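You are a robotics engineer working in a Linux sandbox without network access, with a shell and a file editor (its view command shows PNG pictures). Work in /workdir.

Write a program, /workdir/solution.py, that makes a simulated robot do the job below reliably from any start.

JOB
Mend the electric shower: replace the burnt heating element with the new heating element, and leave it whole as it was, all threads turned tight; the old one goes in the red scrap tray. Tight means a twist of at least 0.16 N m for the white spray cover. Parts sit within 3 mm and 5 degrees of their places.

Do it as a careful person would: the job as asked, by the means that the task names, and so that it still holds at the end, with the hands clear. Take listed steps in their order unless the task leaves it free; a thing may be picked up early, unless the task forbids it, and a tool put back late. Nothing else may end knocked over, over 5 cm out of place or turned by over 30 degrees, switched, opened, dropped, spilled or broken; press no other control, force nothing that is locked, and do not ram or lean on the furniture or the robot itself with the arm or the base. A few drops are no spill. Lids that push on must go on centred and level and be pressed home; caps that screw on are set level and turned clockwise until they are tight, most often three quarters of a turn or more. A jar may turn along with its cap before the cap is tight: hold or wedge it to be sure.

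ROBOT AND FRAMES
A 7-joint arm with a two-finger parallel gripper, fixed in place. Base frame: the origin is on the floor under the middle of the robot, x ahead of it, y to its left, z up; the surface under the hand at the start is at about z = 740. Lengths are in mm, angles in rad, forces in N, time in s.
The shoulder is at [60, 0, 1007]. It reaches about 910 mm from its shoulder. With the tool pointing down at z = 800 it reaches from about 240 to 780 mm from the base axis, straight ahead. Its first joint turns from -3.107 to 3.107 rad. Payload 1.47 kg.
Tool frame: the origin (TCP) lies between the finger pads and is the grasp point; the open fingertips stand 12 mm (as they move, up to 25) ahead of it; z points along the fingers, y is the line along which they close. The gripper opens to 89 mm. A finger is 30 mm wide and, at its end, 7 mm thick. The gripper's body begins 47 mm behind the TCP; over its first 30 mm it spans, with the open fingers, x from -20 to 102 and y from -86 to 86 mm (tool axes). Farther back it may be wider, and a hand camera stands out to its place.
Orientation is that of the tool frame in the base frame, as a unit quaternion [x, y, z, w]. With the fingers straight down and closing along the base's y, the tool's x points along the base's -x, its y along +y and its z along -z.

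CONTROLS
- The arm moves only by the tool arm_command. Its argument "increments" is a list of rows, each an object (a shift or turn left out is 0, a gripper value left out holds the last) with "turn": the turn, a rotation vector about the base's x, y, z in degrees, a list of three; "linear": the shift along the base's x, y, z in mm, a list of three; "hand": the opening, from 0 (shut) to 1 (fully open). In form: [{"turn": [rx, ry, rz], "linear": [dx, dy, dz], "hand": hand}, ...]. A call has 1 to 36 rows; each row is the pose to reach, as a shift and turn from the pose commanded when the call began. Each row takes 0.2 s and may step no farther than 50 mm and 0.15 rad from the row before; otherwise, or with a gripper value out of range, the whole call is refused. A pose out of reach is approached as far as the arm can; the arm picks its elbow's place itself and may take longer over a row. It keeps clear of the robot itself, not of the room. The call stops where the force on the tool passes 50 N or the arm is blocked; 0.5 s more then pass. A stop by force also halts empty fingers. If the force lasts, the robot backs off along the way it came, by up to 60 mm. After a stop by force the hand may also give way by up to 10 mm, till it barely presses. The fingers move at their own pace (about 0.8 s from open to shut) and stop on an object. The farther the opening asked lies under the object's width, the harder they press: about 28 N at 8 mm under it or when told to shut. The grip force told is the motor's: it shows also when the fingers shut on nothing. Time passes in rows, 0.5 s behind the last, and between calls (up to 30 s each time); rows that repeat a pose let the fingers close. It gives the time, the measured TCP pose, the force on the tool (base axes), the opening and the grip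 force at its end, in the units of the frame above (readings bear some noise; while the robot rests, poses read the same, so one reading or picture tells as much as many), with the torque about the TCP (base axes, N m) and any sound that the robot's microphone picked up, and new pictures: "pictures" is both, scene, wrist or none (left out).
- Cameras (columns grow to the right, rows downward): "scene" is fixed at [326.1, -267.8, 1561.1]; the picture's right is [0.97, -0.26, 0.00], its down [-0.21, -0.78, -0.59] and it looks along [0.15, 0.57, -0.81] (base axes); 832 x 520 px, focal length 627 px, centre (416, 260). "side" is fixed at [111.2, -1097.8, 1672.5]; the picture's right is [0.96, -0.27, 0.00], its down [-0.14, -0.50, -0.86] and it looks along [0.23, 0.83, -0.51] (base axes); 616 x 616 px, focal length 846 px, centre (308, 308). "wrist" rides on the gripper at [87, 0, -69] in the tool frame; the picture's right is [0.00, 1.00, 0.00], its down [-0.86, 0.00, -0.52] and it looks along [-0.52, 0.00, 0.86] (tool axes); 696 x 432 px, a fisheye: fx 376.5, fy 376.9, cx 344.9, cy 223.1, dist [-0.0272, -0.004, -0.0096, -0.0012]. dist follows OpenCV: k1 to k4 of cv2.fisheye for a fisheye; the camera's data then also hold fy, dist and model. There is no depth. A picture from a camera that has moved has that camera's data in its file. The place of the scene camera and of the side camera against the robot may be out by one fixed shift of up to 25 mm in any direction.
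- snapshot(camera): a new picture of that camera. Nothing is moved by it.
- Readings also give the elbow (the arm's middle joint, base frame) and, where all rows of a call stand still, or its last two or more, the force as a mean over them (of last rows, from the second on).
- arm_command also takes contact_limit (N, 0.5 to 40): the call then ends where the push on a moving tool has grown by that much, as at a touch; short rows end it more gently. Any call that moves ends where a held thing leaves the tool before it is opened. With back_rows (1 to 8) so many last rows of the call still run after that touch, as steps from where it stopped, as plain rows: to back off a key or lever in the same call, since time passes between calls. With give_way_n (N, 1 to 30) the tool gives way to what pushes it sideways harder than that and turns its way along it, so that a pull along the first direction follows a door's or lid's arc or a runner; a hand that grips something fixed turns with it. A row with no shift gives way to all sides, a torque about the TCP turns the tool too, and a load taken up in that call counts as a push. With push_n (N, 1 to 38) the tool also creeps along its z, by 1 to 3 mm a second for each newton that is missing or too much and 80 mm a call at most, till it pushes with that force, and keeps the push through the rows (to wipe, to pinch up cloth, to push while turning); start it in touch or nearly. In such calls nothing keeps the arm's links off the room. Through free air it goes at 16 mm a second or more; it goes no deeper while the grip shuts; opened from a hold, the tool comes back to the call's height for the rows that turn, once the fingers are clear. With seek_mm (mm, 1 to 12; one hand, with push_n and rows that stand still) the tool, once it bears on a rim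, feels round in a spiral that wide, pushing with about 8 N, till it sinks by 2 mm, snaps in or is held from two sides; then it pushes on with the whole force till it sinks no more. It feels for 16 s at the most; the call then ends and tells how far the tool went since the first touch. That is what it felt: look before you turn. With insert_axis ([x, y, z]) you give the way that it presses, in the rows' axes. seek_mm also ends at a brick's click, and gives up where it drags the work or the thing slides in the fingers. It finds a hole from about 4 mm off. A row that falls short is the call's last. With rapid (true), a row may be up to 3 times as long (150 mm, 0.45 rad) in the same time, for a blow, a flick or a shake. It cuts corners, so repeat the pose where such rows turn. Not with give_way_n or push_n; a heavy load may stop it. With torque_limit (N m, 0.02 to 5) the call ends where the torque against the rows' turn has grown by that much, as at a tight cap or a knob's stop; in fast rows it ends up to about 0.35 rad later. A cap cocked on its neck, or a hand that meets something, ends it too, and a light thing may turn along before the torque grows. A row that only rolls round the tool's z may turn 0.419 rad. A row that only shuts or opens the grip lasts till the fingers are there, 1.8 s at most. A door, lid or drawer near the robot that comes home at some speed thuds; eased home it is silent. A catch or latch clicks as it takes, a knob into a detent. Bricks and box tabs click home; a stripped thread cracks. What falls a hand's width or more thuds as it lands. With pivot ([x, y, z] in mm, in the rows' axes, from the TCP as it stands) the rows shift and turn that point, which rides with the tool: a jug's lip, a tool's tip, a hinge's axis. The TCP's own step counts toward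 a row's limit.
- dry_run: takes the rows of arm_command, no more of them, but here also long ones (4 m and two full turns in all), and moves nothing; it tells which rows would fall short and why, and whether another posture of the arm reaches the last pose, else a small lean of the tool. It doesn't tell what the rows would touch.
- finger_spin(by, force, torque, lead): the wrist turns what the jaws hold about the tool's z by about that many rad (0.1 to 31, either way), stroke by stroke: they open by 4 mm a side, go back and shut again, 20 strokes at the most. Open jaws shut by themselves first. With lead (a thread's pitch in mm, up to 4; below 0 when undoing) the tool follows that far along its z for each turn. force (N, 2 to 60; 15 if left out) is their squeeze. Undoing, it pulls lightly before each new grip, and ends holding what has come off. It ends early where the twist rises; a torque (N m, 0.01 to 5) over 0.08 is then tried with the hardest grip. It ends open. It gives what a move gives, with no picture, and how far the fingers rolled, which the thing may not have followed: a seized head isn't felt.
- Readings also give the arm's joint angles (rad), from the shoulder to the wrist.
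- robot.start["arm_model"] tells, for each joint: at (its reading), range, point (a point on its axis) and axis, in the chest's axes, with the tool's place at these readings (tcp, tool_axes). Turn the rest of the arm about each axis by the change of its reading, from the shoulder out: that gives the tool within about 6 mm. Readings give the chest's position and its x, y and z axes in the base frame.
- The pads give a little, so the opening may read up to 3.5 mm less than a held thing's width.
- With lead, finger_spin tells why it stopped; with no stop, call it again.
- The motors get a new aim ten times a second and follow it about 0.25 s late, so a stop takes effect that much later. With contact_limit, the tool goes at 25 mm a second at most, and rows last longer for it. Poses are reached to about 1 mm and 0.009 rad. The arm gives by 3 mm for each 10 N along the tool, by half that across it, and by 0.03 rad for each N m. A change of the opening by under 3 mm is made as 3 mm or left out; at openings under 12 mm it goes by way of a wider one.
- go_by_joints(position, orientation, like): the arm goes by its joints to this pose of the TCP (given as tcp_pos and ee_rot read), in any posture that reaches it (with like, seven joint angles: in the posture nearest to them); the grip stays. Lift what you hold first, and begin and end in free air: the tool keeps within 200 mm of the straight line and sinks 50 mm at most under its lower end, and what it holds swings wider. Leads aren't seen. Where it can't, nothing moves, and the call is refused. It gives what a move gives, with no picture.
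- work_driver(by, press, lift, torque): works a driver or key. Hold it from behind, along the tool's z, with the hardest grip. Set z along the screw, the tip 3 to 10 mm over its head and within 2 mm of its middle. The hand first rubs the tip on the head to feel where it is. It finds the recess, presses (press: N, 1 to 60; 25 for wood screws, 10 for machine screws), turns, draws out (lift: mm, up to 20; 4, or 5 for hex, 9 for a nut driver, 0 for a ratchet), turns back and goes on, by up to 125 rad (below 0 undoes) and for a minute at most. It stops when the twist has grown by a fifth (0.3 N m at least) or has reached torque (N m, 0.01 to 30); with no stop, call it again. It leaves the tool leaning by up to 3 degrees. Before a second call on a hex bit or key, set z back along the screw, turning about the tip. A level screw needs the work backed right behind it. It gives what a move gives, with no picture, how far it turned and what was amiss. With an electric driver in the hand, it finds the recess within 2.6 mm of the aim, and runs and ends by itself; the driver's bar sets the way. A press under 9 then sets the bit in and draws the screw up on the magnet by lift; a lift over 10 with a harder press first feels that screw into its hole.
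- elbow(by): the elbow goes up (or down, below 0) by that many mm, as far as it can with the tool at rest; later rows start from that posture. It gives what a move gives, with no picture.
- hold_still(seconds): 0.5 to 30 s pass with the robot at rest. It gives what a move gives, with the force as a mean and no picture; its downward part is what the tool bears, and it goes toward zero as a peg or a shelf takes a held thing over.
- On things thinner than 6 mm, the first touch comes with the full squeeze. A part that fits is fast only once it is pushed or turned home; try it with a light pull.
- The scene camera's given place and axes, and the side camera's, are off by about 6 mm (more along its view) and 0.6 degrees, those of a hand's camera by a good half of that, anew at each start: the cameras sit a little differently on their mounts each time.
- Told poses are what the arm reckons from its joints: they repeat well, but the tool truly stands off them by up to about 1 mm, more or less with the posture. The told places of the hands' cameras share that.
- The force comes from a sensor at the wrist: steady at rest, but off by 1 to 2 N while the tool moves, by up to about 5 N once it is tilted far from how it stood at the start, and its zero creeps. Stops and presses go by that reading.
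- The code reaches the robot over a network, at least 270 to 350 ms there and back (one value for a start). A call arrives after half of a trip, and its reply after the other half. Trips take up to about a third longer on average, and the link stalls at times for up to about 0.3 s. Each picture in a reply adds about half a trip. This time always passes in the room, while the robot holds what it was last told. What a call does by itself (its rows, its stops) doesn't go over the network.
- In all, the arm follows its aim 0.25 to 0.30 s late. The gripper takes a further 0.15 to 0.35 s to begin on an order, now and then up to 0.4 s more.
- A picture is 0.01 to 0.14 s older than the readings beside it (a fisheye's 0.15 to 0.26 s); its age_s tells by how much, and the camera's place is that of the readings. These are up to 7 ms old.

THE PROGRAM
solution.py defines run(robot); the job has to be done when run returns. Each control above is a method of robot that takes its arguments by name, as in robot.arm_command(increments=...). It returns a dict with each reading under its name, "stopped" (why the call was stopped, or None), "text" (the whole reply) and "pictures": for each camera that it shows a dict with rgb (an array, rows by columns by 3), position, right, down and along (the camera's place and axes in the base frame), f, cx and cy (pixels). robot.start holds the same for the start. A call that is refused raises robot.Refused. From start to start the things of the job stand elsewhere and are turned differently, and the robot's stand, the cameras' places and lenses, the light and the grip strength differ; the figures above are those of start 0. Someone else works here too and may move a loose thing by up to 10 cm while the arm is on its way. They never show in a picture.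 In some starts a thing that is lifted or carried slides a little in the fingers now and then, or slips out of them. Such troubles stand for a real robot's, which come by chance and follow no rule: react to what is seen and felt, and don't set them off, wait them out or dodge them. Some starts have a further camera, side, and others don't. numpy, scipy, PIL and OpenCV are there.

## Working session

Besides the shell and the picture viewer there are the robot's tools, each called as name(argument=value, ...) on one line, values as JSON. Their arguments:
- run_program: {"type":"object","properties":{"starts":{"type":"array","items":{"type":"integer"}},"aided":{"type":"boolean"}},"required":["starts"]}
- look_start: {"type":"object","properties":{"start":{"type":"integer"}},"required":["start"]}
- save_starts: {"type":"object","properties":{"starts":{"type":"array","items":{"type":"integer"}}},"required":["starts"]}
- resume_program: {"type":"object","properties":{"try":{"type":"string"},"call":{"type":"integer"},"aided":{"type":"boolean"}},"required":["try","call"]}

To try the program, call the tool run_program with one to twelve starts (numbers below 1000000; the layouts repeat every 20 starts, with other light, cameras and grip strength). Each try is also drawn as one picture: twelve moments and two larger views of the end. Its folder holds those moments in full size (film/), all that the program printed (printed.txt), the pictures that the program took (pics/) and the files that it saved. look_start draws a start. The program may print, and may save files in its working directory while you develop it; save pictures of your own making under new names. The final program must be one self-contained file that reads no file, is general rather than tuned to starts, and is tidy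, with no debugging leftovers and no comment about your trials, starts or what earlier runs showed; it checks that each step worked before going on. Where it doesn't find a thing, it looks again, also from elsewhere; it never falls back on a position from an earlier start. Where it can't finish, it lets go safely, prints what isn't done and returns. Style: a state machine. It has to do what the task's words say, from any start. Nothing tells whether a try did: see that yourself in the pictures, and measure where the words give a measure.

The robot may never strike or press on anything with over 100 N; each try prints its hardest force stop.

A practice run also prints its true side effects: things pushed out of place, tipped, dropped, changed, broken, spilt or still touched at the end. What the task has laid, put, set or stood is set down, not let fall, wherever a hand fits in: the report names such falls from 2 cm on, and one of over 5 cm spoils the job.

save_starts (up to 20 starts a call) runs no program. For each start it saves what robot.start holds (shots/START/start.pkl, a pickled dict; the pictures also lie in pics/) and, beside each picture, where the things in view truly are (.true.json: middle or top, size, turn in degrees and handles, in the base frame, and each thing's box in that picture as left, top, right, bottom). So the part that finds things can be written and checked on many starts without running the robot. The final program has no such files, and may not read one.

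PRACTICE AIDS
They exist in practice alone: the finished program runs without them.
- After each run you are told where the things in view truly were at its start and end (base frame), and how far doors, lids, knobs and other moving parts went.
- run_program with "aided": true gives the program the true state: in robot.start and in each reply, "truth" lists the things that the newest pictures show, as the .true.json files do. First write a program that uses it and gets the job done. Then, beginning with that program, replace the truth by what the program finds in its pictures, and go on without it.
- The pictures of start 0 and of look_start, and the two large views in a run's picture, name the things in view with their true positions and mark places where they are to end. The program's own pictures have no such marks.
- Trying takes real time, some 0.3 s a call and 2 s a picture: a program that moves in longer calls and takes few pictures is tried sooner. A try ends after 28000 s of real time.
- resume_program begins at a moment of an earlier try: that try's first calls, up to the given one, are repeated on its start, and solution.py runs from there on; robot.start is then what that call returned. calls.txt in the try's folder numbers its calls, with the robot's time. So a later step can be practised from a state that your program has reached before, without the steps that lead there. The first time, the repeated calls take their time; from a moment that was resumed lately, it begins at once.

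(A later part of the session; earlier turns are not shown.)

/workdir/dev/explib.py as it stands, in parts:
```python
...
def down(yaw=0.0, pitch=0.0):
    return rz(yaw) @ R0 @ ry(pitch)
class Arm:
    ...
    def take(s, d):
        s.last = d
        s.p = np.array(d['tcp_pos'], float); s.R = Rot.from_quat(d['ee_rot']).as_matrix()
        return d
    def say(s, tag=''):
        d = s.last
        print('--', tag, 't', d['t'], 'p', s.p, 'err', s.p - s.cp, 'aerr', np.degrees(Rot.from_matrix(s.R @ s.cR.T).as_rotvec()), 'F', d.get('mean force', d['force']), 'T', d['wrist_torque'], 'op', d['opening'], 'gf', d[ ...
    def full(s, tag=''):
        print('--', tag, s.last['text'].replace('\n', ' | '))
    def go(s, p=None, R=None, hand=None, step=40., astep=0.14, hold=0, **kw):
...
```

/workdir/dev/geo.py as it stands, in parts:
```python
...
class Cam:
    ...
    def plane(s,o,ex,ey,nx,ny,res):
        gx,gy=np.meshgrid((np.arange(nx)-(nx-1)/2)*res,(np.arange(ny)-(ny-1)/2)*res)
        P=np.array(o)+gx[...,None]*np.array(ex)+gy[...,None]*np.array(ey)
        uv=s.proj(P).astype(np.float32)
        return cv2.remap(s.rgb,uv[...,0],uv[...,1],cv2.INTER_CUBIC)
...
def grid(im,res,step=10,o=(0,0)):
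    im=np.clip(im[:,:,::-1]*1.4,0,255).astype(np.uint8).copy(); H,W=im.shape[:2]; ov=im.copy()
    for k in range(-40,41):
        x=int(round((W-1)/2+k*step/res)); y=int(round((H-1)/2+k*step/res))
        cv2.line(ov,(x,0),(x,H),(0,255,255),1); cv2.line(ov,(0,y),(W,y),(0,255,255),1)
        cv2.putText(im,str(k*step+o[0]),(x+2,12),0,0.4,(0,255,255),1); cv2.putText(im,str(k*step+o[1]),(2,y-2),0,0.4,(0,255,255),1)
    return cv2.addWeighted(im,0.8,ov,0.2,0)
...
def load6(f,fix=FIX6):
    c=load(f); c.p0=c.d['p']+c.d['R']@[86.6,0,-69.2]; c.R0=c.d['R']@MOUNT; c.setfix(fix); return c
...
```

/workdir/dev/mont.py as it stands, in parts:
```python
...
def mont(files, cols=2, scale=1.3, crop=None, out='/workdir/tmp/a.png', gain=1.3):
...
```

View /workdir/tmp/a.png

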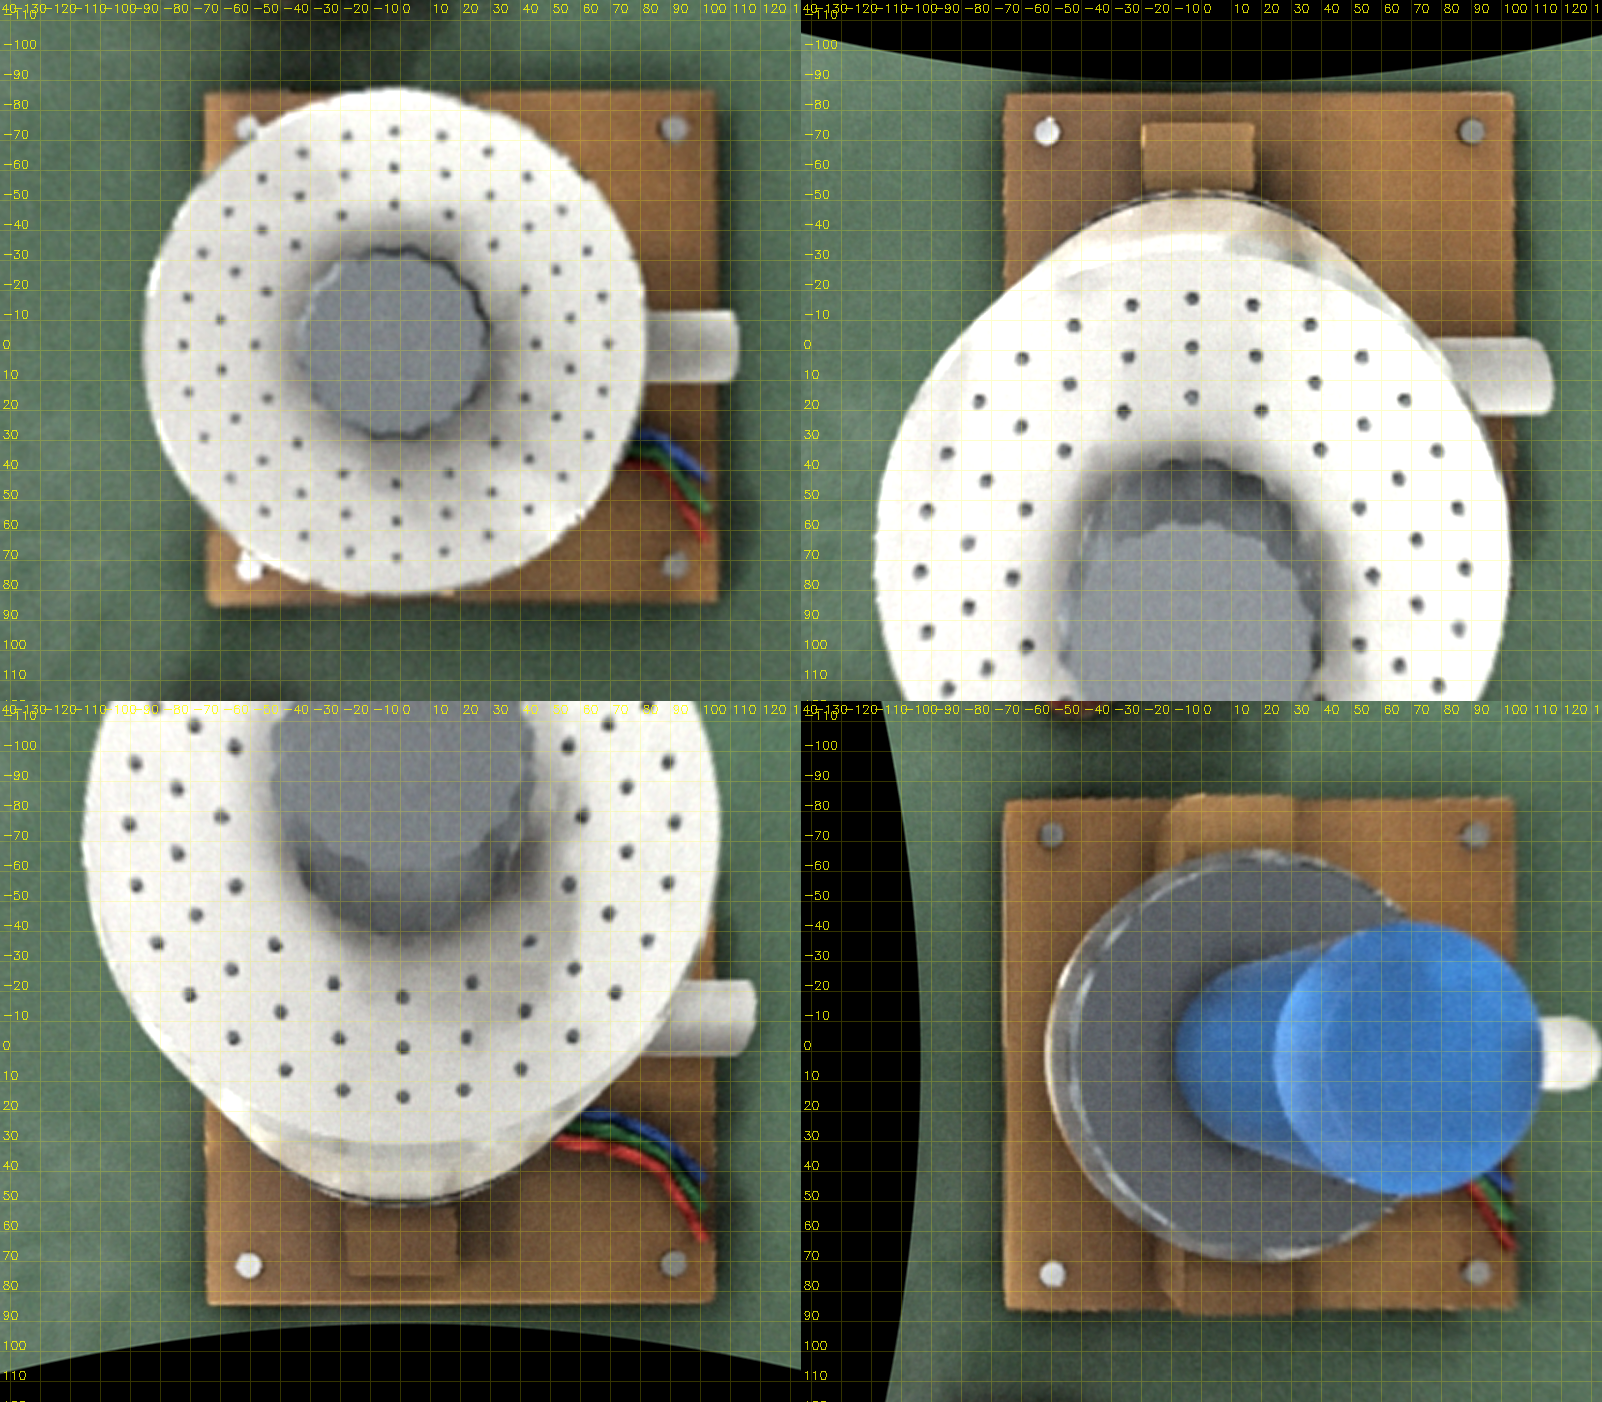

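```bash
cd /workdir/dev; cat > t4.py <<'EOF'
from geo import *
from mont import mont
R='../runs/009_start6/'
ims=[]
a=np.radians(-102+90); ex=np.array([np.cos(a),np.sin(a),0]); ey=np.cross([0,0,1],ex)
for f in sorted(glob.glob(R+'e1*.pkl'))[1:]:
  for z in (749,756):
    c=load6(f); ims.append(grid(c.plane([433.3,399.3,z],ex,ey,801,441,.1),.1,5))
mont(ims[:8],2,1,gain=.8)
EOF
python3 t4.py
```

```text
(no output)
```

View /workdir/tmp/a.png

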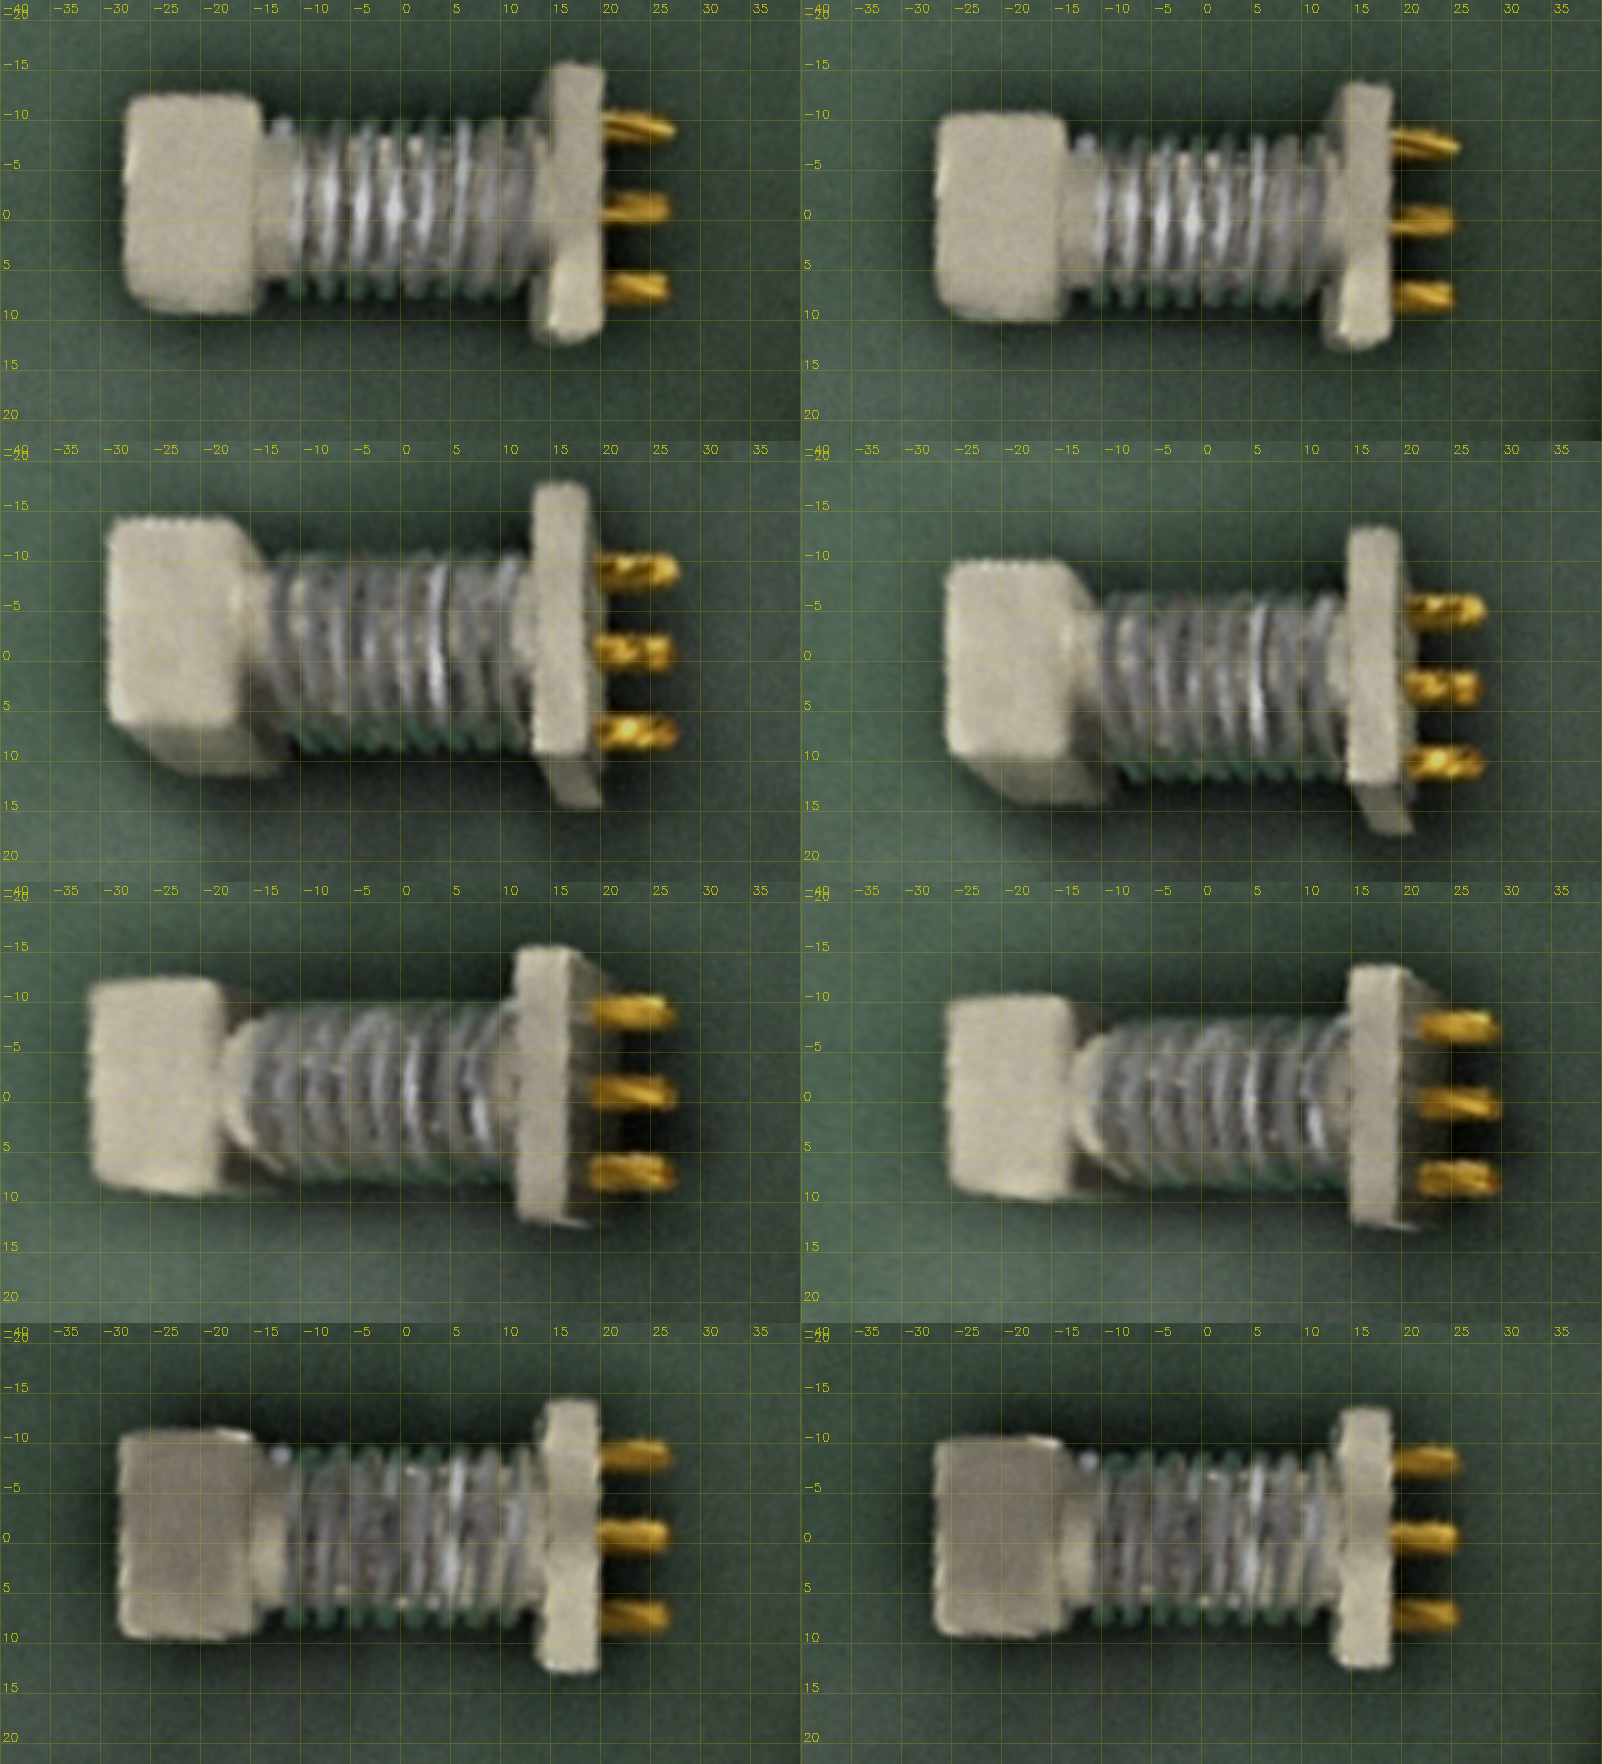

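```bash
cd /workdir/dev; cat > t4.py <<'EOF'
from geo import *
from mont import mont
R='../runs/007_start6/'
ims=[]
for f,z in [('old7',819),('old7',810),('old1',819),('old1',810),('old3',819),('old3',810)]:
    c=load6(R+f+'.pkl'); ims.append(grid(c.plane([570.3,249.8,z],[0,1,0],[1,0,0],881,641,.14),.14,5))
mont(ims[:8],2,1,gain=1.2)
EOF
python3 t4.py
```

```text
(no output)
```

View /workdir/tmp/a.png

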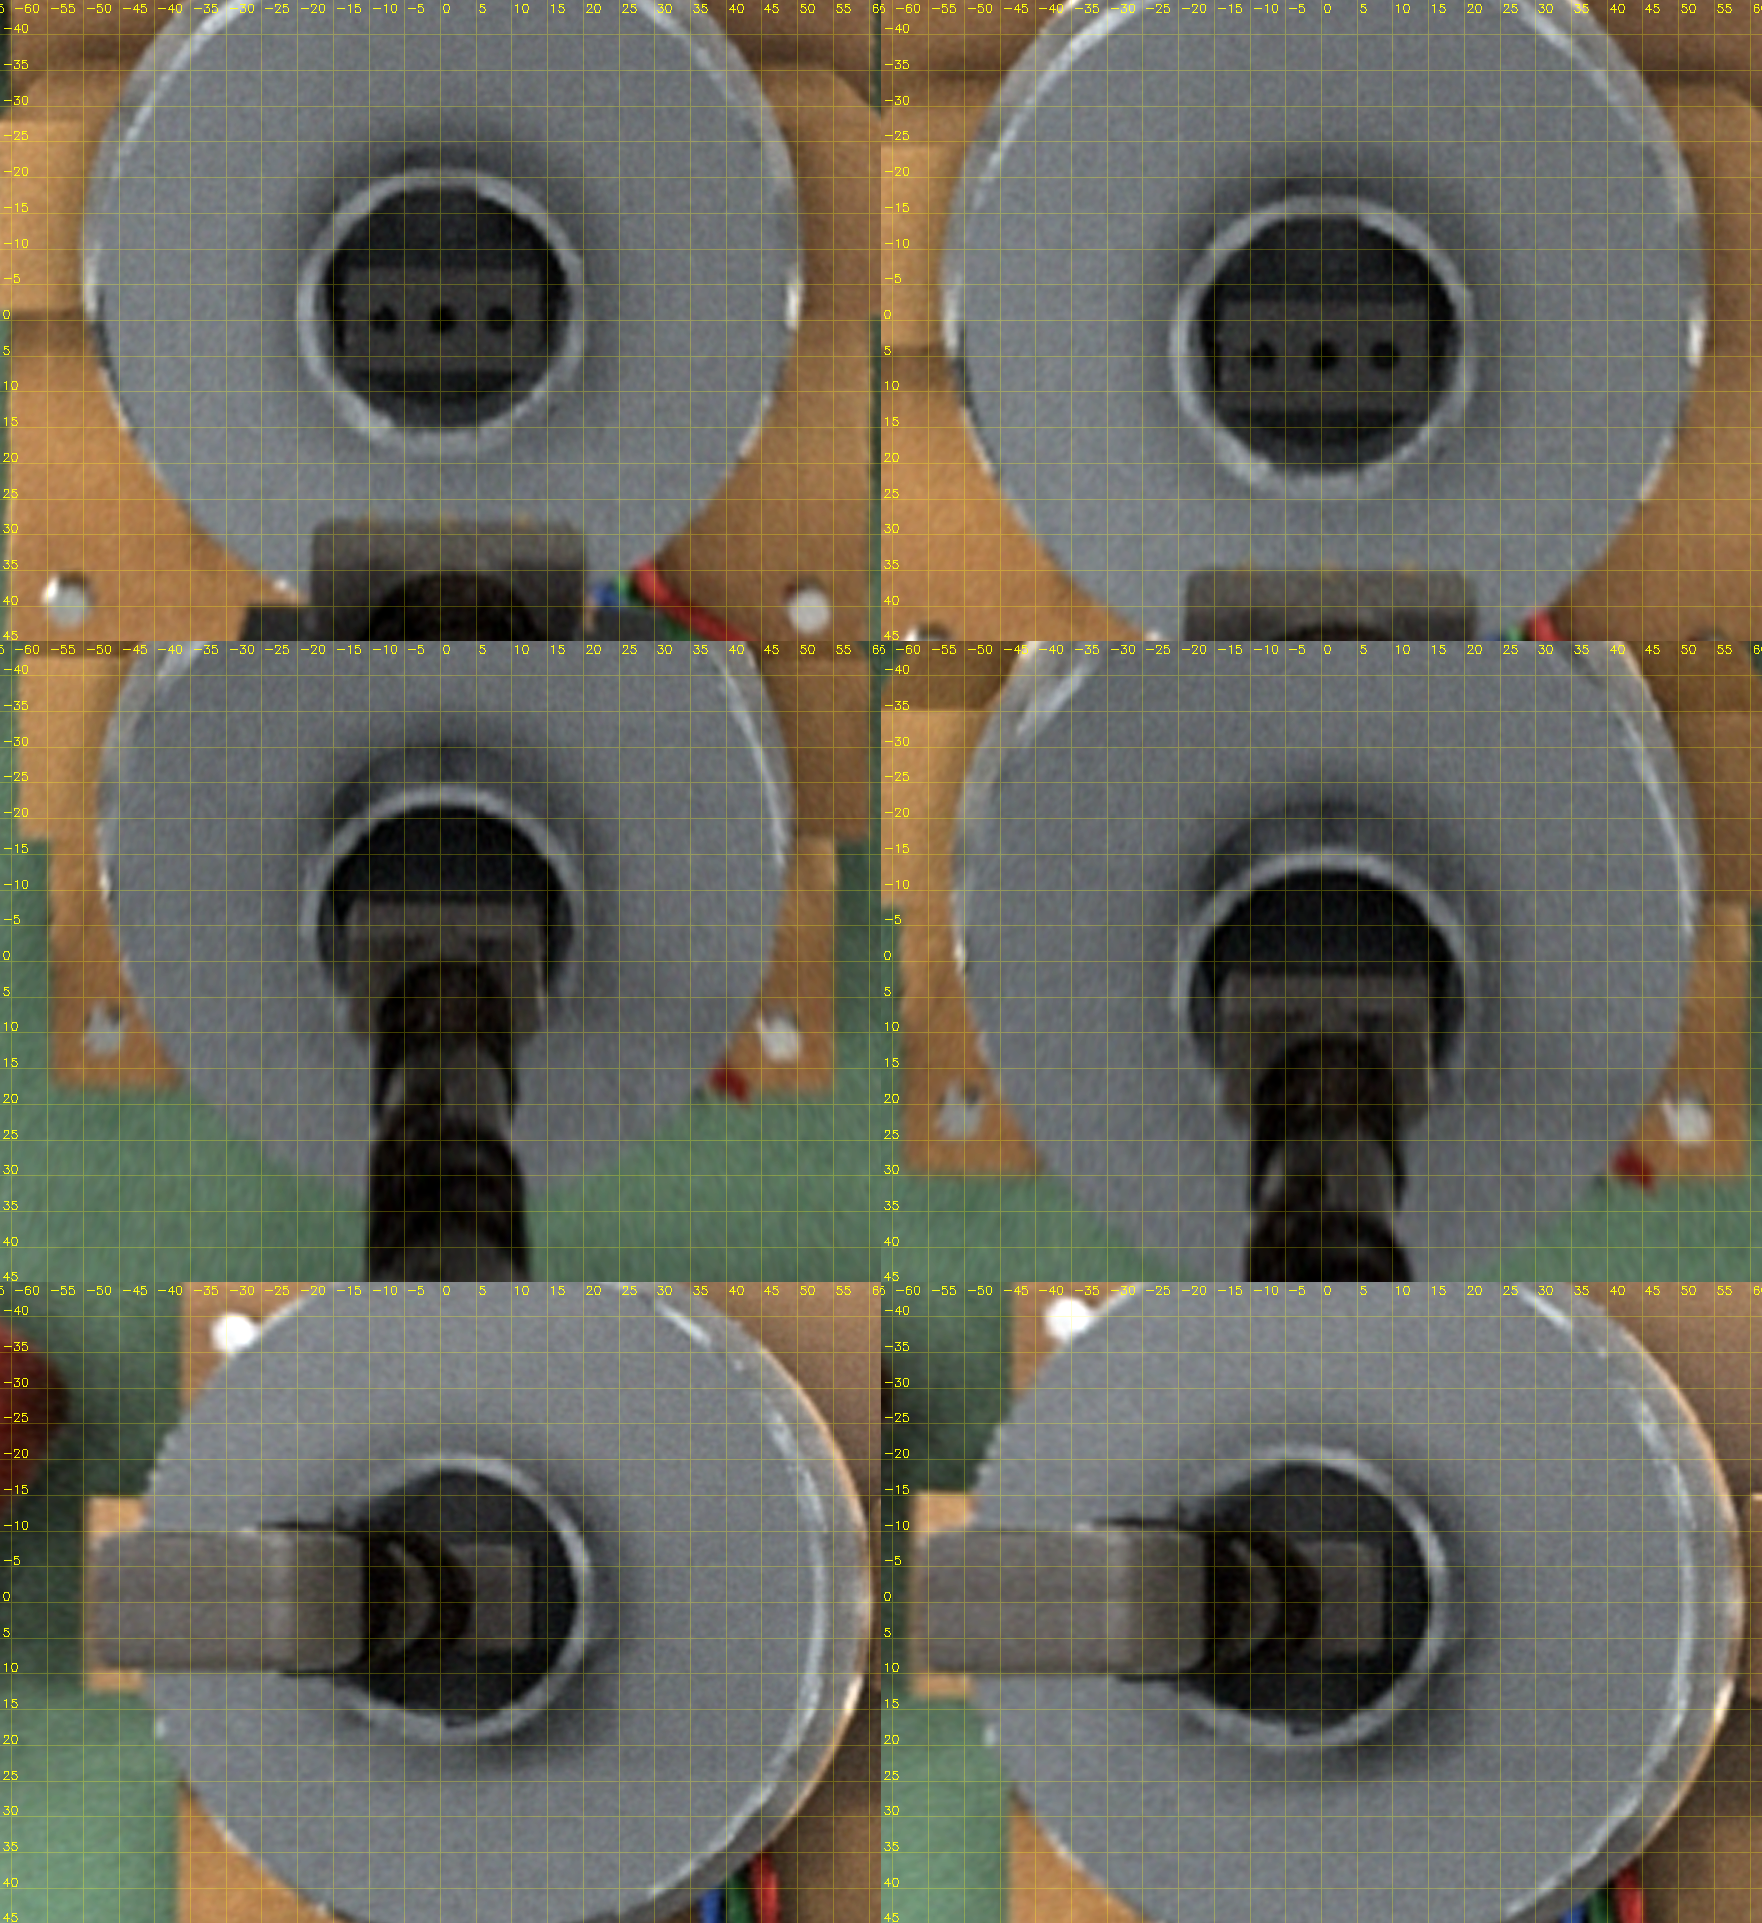

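```bash
cd /workdir/dev; cat >> explib.py <<'EOF'
class Kin:
    def __init__(s, start):
        m = start['arm_model']; A = np.array(start['chest axes'], float).T; o = np.array(start['chest position'], float)
        s.q0 = np.array(m['at']); s.lim = np.array(m['range'])
        s.pt = np.array(m['point']) @ A.T + o; s.ax = np.array(m['axis']) @ A.T; s.ax /= np.linalg.norm(s.ax, axis=1)[:, None]
        s.p0 = A @ m['tcp'] + o; s.R0 = A @ np.array(m['tool_axes']).T
    def fk(s, q):
        R = np.eye(3); t = np.zeros(3); pts = []; axs = []
        for i in range(7):
            pts.append(R @ s.pt[i] + t); axs.append(R @ s.ax[i])
            Ri = Rot.from_rotvec(s.ax[i] * (q[i] - s.q0[i])).as_matrix()
            t = t + R @ (s.pt[i] - Ri @ s.pt[i]); R = R @ Ri
        return R @ s.p0 + t, R @ s.R0, np.array(pts), np.array(axs)
    def ik(s, p, R, q7, q3=0.):
        az = np.arctan2(p[1] - s.pt[0][1], p[0] - s.pt[0][0])
        q = np.array([az - q3, .4, q3, 1.7, 0, 1.2, q7]); free = [0, 1, 3, 4, 5, 6]
        for it in range(100):
            pp, RR, pts, axs = s.fk(q)
            e = np.r_[(p - pp) / 300, Rot.from_matrix(R @ RR.T).as_rotvec()]
            if np.linalg.norm(e) < 1e-4: return q
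            J = np.c_[np.cross(axs, pp - pts) / 300, axs].T[:, free]
            dq = J.T @ np.linalg.solve(J @ J.T + 1e-3 * np.eye(6), e)
            q[free] += dq * min(1, .3 / np.abs(dq).max())
def joints(a, k, p, R, q7, q3=0., hand=None):
    q = k.ik(np.array(p, float), R, q7, q3)
    o = a.take(a.r.go_by_joints(position=list(map(float, p)), orientation=Rot.from_matrix(R).as_quat().tolist(), like=q.tolist()))
    a.cp = np.array(p, float); a.cR = R; print('like', q); return o
EOF
cat > e2.py <<'EOF'
def run(robot):
    a = Arm(robot); k=Kin(robot.start); a.say()
    joints(a,k,[500,250,1000],down(-90),-1.); a.full(); a.say()
    for p in ([570,250,950],[400,250,900],[400,50,900],[400,400,900],[570,250,950]):
        a.go(p,hold=2); a.say()
    for ax in range(3):
        for d in [.3,.3,.3,.3,.3,-.3,-.3,-.3,-.3,-.3,1,1,-1,-1,3,-3]:
            v=np.zeros(3); v[ax]=d; a.go(a.cp+v); print(ax,d,a.cp,a.p-a.cp)
    for i in range(4):
        a.go(hold=3); print(a.p-a.cp)
    for i in range(6):
        a.go(a.cp+[0,0,-8]); e=a.p-a.cp; a.go(a.cp+[0,0,8]); print(e,a.p-a.cp)
    for y in (0,-90,-180,-90,0,-90,-180):
        a.go(R=down(y)); a.say()
    o=robot.snapshot(camera='wrist'); print(o.keys())
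    a.take(robot.elbow(by=200)); a.full()
EOF
cat explib.py e2.py > ../solution.py
```

```text
(no output)
```

run_program(starts=[6])

```text
start 6: the program ran to its end; ended at 110 s after 79 calls; force stops 0; side effects: none; picture: runs/010_start6/film.png
truly, at the start (base frame, mm): new heating element middle [434.0, 400.0, 749.0], turned -102.0 degrees; white spray cover middle [570.0, 250.0, 850.0], turned -90.0 degrees; red scrap tray top [527.0, 59.0, 744.0], turned -125.0 degrees; red scrap tray middle [527.0, 59.0, 754.0], turned -125.0 degrees
truly, at the end (base frame, mm): new heating element middle [434.0, 400.0, 749.0], turned -102.0 degrees; white spray cover middle [570.0, 250.0, 850.0], turned -90.0 degrees; red scrap tray top [527.0, 59.0, 744.0], turned -125.0 degrees; red scrap tray middle [527.0, 59.0, 754.0], turned -125.0 degrees; element board middle [510.0, 440.0, 749.0], turned -90.0 degrees; leaflet middle [853.0, 424.0, 873.0], turned -91.0 degrees
.  250.  950.6] [ 0.4 -0.3  0.1]
2 -0.3 [570.  250.  950.3] [ 0.4 -0.3  0.4]
2 -0.3 [570. 250. 950.] [ 0.4 -0.2 -0.5]
2 1 [570. 250. 951.] [ 0.5 -0.1 -0.2]
2 1 [570. 250. 952.] [ 0.6 -0.2 -0.1]
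2 -1 [570. 250. 951.] [ 0.6 -0.4 -0.2]
2 -1 [570. 250. 950.] [ 0.5 -0.2 -0.3]
2 3 [570. 250. 953.] [ 0.6 -0.3  0.3]
2 -3 [570. 250. 950.] [ 0.5 -0.3  0.4]
[ 0.5 -0.3  0.5]
[ 0.5 -0.3  0.5]
[ 0.5 -0.3  0.5]
[ 0.5 -0.3  0.5]
[ 0.6 -0.1 -0.4] [ 0.1 -0.4 -0.3]
[ 0.3 -0.2  0.5] [ 0.  -0.6 -0.1]
[ 0.2 -0.4  0.1] [ 0.1 -0.5 -0.6]
[ 0.5 -0.2 -0.1] [ 0.  -0.3  0.1]
[ 0.4 -0.1  0.2] [ 0.  -0.4  0.4]
[ 0.4 -0.2 -0.1] [-0.2 -0.4  0.1]
--  t 88.8 p [570.1 250.3 950.5] err [0.1 0.3 0.5] aerr [-0.11 -0.11  0.11] F [-0.6, 0.1, 0.1] T [-0.01, -0.1, 0.02] op 88.8 gf 0.0 q [0.229, 0.353, 0.269, 1.646, -0.103, 1.155, -2.62] STOP None 
--  t 92.1 p [570.  249.8 949.8] err [ 0.  -0.2 -0.2] aerr [ 0.08  0.08 -0.08] F [-0.4, 0.0, -0.1] T [-0.01, -0.06, 0.01] op 88.8 gf 0.1 q [0.382, 0.344, 0.086, 1.646, -0.031, 1.154, -1.093] STOP None 
--  t 95.4 p [569.8 250.1 950.2] err [-0.2  0.1  0.2] aerr [-0.23 -0.   -0.  ] F [-0.5, 0.1, -0.1] T [-0.02, -0.08, 0.01] op 88.8 gf 0.0 q [0.586, 0.346, -0.152, 1.646, 0.054, 1.155, 0.421] STOP None 
--  t 98.6 p [569.9 249.9 949.7] err [-0.1 -0.1 -0.3] aerr [ 0.08  0.08 -0.  ] F [-0.4, 0.6, 0.1] T [-0.09, -0.06, 0.0] op 88.8 gf 0.0 q [0.398, 0.344, 0.066, 1.648, -0.023, 1.152, -1.101] STOP None 
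--  t 102.0 p [570.1 250.1 950.2] err [0.1 0.1 0.2] aerr [0. 0. 0.] F [-0.1, 0.2, 0.2] T [-0.02, -0.02, 0.01] op 88.8 gf 0.2 q [0.213, 0.354, 0.286, 1.646, -0.106, 1.155, -2.616] STOP None 
--  t 105.3 p [569.8 250.9 950.2] err [-0.2  0.9  0.2] aerr [-0.    0.16 -0.16] F [-0.3, 0.5, 0.0] T [-0.09, -0.06, 0.01] op 88.8 gf 0.0 q [0.408, 0.346, 0.058, 1.642, -0.021, 1.157, -1.096] STOP None 
--  t 108.6 p [570.1 250.2 950.2] err [0.1 0.2 0.2] aerr [-0.23  0.11 -0.34] F [-0.5, 0.1, 0.4] T [-0.02, -0.08, 0.01] op 88.8 gf 0.0 q [0.56, 0.347, -0.122, 1.642, 0.044, 1.159, 0.433] STOP None 
dict_keys(['stopped', 'text', 'taken', 'pictures'])
--  t: 110.3 | tcp_pos: [570.1, 250.1, 950.2] | ee_rot: [1.0, -0.002, -0.001, 0.002] | force: [-0.7, 0.1, 0.4] | wrist_torque: [-0.02, -0.1, 0.0] | opening: 88.8 | grasp_force: 0.0 | joint angles: [0.559, 0.347, -0.122, 1.642, 0.042, 1.159, 0.431] | elbow: [189.1, 73.0, 1265.0] | out of reach, approached as far as the arm can: row 1 | chest position: [-0.1, 0.1, 1007.0] | chest axes: [[1.0, 0.0, 0.0], [0.0, 1.0, 0.0], [0.0, 0.0, 1.0]]
```

```bash
cd /workdir/runs/010_start6; cut -c1-400 printed.txt | sed 's/F \[.*gf//'
```

```text
--  t 0.0 p [ 388.9   47.1 1165.6] err [0. 0. 0.] aerr [0. 0. 0.]  0.0 q [1.395, -0.717, -0.719, 1.848, -0.471, 1.848, -2.468] STOP None 
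like [ 0.52  0.1   0.    1.82 -0.    1.22 -1.05]
--  t: 2.5 | tcp_pos: [500.1, 249.9, 999.2] | ee_rot: [0.708, 0.706, 0.001, 0.001] | force: [-0.5, -0.6, -0.1] | wrist_torque: [0.08, -0.07, 0.0] | opening: 88.8 | grasp_force: 0.1 | joint angles: [0.485, 0.099, 0.033, 1.829, -0.005, 1.21, -1.047] | elbow: [131.1, 39.1, 1293.0] | chest position: [-0.1, 0.1, 1007.0] | chest axes: [[1.0, 0.0, 0.0], [0.0, 1.0, 0.0], [0.0, 0.0, 1.0]]
--  t 2.5 p [500.1 249.9 999.2] err [ 0.1 -0.1 -0.8] aerr [ 0.   -0.16 -0.16]  0.1 q [0.485, 0.099, 0.033, 1.829, -0.005, 1.21, -1.047] STOP None 
--  t 4.4 p [570.  250.2 949.7] err [ 0.   0.2 -0.3] aerr [-0.16 -0.   -0.  ]  0.0 q [0.447, 0.342, 0.012, 1.648, -0.005, 1.152, -1.11] STOP None 
--  t 6.7 p [399.9 249.9 899.8] err [-0.1 -0.1 -0.2] aerr [-0.16 -0.   -0.  ]  0.1 q [0.531, -0.072, 0.103, 2.325, 0.007, 0.888, -0.942] STOP None 
--  t 8.9 p [399.9  49.6 900. ] err [-0.1 -0.4  0. ] aerr [ 0.  0. -0.]  0.0 q [0.318, -0.344, -0.168, 2.585, -0.073, 0.897, -1.367] STOP None 
--  t 12.0 p [399.7 399.9 899.5] err [-0.3 -0.1 -0.5] aerr [-0.08 -0.08 -0.  ]  0.1 q [0.649, 0.257, 0.236, 1.927, -0.075, 0.967, -0.651] STOP None 
--  t 14.4 p [570.4 249.5 949.8] err [ 0.4 -0.5 -0.2] aerr [-0.16 -0.   -0.  ]  0.0 q [0.422, 0.342, 0.038, 1.648, -0.016, 1.152, -1.105] STOP None 
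0 0.3 [570.3 250.  950. ] [-0.1 -0.3 -0.1]
0 0.3 [570.6 250.  950. ] [-0.3 -0.3 -0.1]
0 0.3 [570.9 250.  950. ] [ 0.2  0.1 -0.2]
0 0.3 [571.2 250.  950. ] [-0.2  0.  -0.1]
0 0.3 [571.5 250.  950. ] [-0.5  0.  -0.1]
0 -0.3 [571.2 250.  950. ] [-0.2  0.  -0.1]
0 -0.3 [570.9 250.  950. ] [ 0.1  0.  -0.1]
0 -0.3 [570.6 250.  950. ] [ 0.4  0.  -0.1]
0 -0.3 [570.3 250.  950. ] [-0.4 -0.4  0.1]
0 -0.3 [570. 250. 950.] [ 0.  -0.3  0.1]
0 1 [571. 250. 950.] [ 0.3  0.1 -0.1]
0 1 [572. 250. 950.] [0.6 0.  0.2]
0 -1 [571. 250. 950.] [0.1 0.2 0.2]
0 -1 [570. 250. 950.] [ 0.1 -0.3 -0.1]
0 3 [573. 250. 950.] [-0.3  0.   0.1]
0 -3 [570. 250. 950.] [ 0.  -0.1 -0.1]
1 0.3 [570.  250.3 950. ] [ 0.2 -0.4  0. ]
1 0.3 [570.  250.6 950. ] [-0.5  0.1 -0.4]
1 0.3 [570.  250.9 950. ] [-0.4 -0.3 -0.3]
1 0.3 [570.  251.2 950. ] [ 0.5 -0.1 -0.2]
1 0.3 [570.  251.5 950. ] [ 0.4 -0.5 -0.1]
1 -0.3 [570.  251.2 950. ] [ 0.4 -0.2 -0.2]
1 -0.3 [570.  250.9 950. ] [ 0.4  0.1 -0.2]
1 -0.3 [570.  250.6 950. ] [-0.7 -0.  -0.3]
1 -0.3 [570.  250.3 950. ] [-0.6  0.4 -0.3]
1 -0.3 [570. 250. 950.] [ 0.3 -0.4 -0.1]
1 1 [570. 251. 950.] [-0.7 -0.4 -0.4]
1 1 [570. 252. 950.] [0.1 0.4 0. ]
1 -1 [570. 251. 950.] [ 0.  -0.5  0.1]
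1 -1 [570. 250. 950.] [0.  0.6 0. ]
1 3 [570. 253. 950.] [-0.2  0.  -0.1]
1 -3 [570. 250. 950.] [-0.1  0.5 -0.3]
2 0.3 [570.  250.  950.3] [-0.1  0.7 -0.6]
2 0.3 [570.  250.  950.6] [ 0.7 -0.4  0.3]
2 0.3 [570.  250.  950.9] [ 0.6 -0.4 -0.1]
2 0.3 [570.  250.  951.2] [ 0.6 -0.4 -0.4]
2 0.3 [570.  250.  951.5] [ 0.7 -0.3  0.5]
2 -0.3 [570.  250.  951.2] [ 0.7 -0.4  0.7]
2 -0.3 [570.  250.  950.9] [ 0.3 -0.3 -0.4]
2 -0.3 [570.  250.  950.6] [ 0.4 -0.3  0.1]
2 -0.3 [570.  250.  950.3] [ 0.4 -0.3  0.4]
2 -0.3 [570. 250. 950.] [ 0.4 -0.2 -0.5]
2 1 [570. 250. 951.] [ 0.5 -0.1 -0.2]
2 1 [570. 250. 952.] [ 0.6 -0.2 -0.1]
2 -1 [570. 250. 951.] [ 0.6 -0.4 -0.2]
2 -1 [570. 250. 950.] [ 0.5 -0.2 -0.3]
2 3 [570. 250. 953.] [ 0.6 -0.3  0.3]
2 -3 [570. 250. 950.] [ 0.5 -0.3  0.4]
[ 0.5 -0.3  0.5]
[ 0.5 -0.3  0.5]
[ 0.5 -0.3  0.5]
[ 0.5 -0.3  0.5]
[ 0.6 -0.1 -0.4] [ 0.1 -0.4 -0.3]
[ 0.3 -0.2  0.5] [ 0.  -0.6 -0.1]
[ 0.2 -0.4  0.1] [ 0.1 -0.5 -0.6]
[ 0.5 -0.2 -0.1] [ 0.  -0.3  0.1]
[ 0.4 -0.1  0.2] [ 0.  -0.4  0.4]
[ 0.4 -0.2 -0.1] [-0.2 -0.4  0.1]
--  t 88.8 p [570.1 250.3 950.5] err [0.1 0.3 0.5] aerr [-0.11 -0.11  0.11]  0.0 q [0.229, 0.353, 0.269, 1.646, -0.103, 1.155, -2.62] STOP None 
--  t 92.1 p [570.  249.8 949.8] err [ 0.  -0.2 -0.2] aerr [ 0.08  0.08 -0.08]  0.1 q [0.382, 0.344, 0.086, 1.646, -0.031, 1.154, -1.093] STOP None 
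--  t 95.4 p [569.8 250.1 950.2] err [-0.2  0.1  0.2] aerr [-0.23 -0.   -0.  ]  0.0 q [0.586, 0.346, -0.152, 1.646, 0.054, 1.155, 0.421] STOP None 
--  t 98.6 p [569.9 249.9 949.7] err [-0.1 -0.1 -0.3] aerr [ 0.08  0.08 -0.  ]  0.0 q [0.398, 0.344, 0.066, 1.648, -0.023, 1.152, -1.101] STOP None 
--  t 102.0 p [570.1 250.1 950.2] err [0.1 0.1 0.2] aerr [0. 0. 0.]  0.2 q [0.213, 0.354, 0.286, 1.646, -0.106, 1.155, -2.616] STOP None 
--  t 105.3 p [569.8 250.9 950.2] err [-0.2  0.9  0.2] aerr [-0.    0.16 -0.16]  0.0 q [0.408, 0.346, 0.058, 1.642, -0.021, 1.157, -1.096] STOP None 
--  t 108.6 p [570.1 250.2 950.2] err [0.1 0.2 0.2] aerr [-0.23  0.11 -0.34]  0.0 q [0.56, 0.347, -0.122, 1.642, 0.044, 1.159, 0.433] STOP None 
dict_keys(['stopped', 'text', 'taken', 'pictures'])
--  t: 110.3 | tcp_pos: [570.1, 250.1, 950.2] | ee_rot: [1.0, -0.002, -0.001, 0.002] | force: [-0.7, 0.1, 0.4] | wrist_torque: [-0.02, -0.1, 0.0] | opening: 88.8 | grasp_force: 0.0 | joint angles: [0.559, 0.347, -0.122, 1.642, 0.042, 1.159, 0.431] | elbow: [189.1, 73.0, 1265.0] | out of reach, approached as far as the arm can: row 1 | chest position: [-0.1, 0.1, 1007.0] | chest axes: [[1.0, 0.0, 0
```

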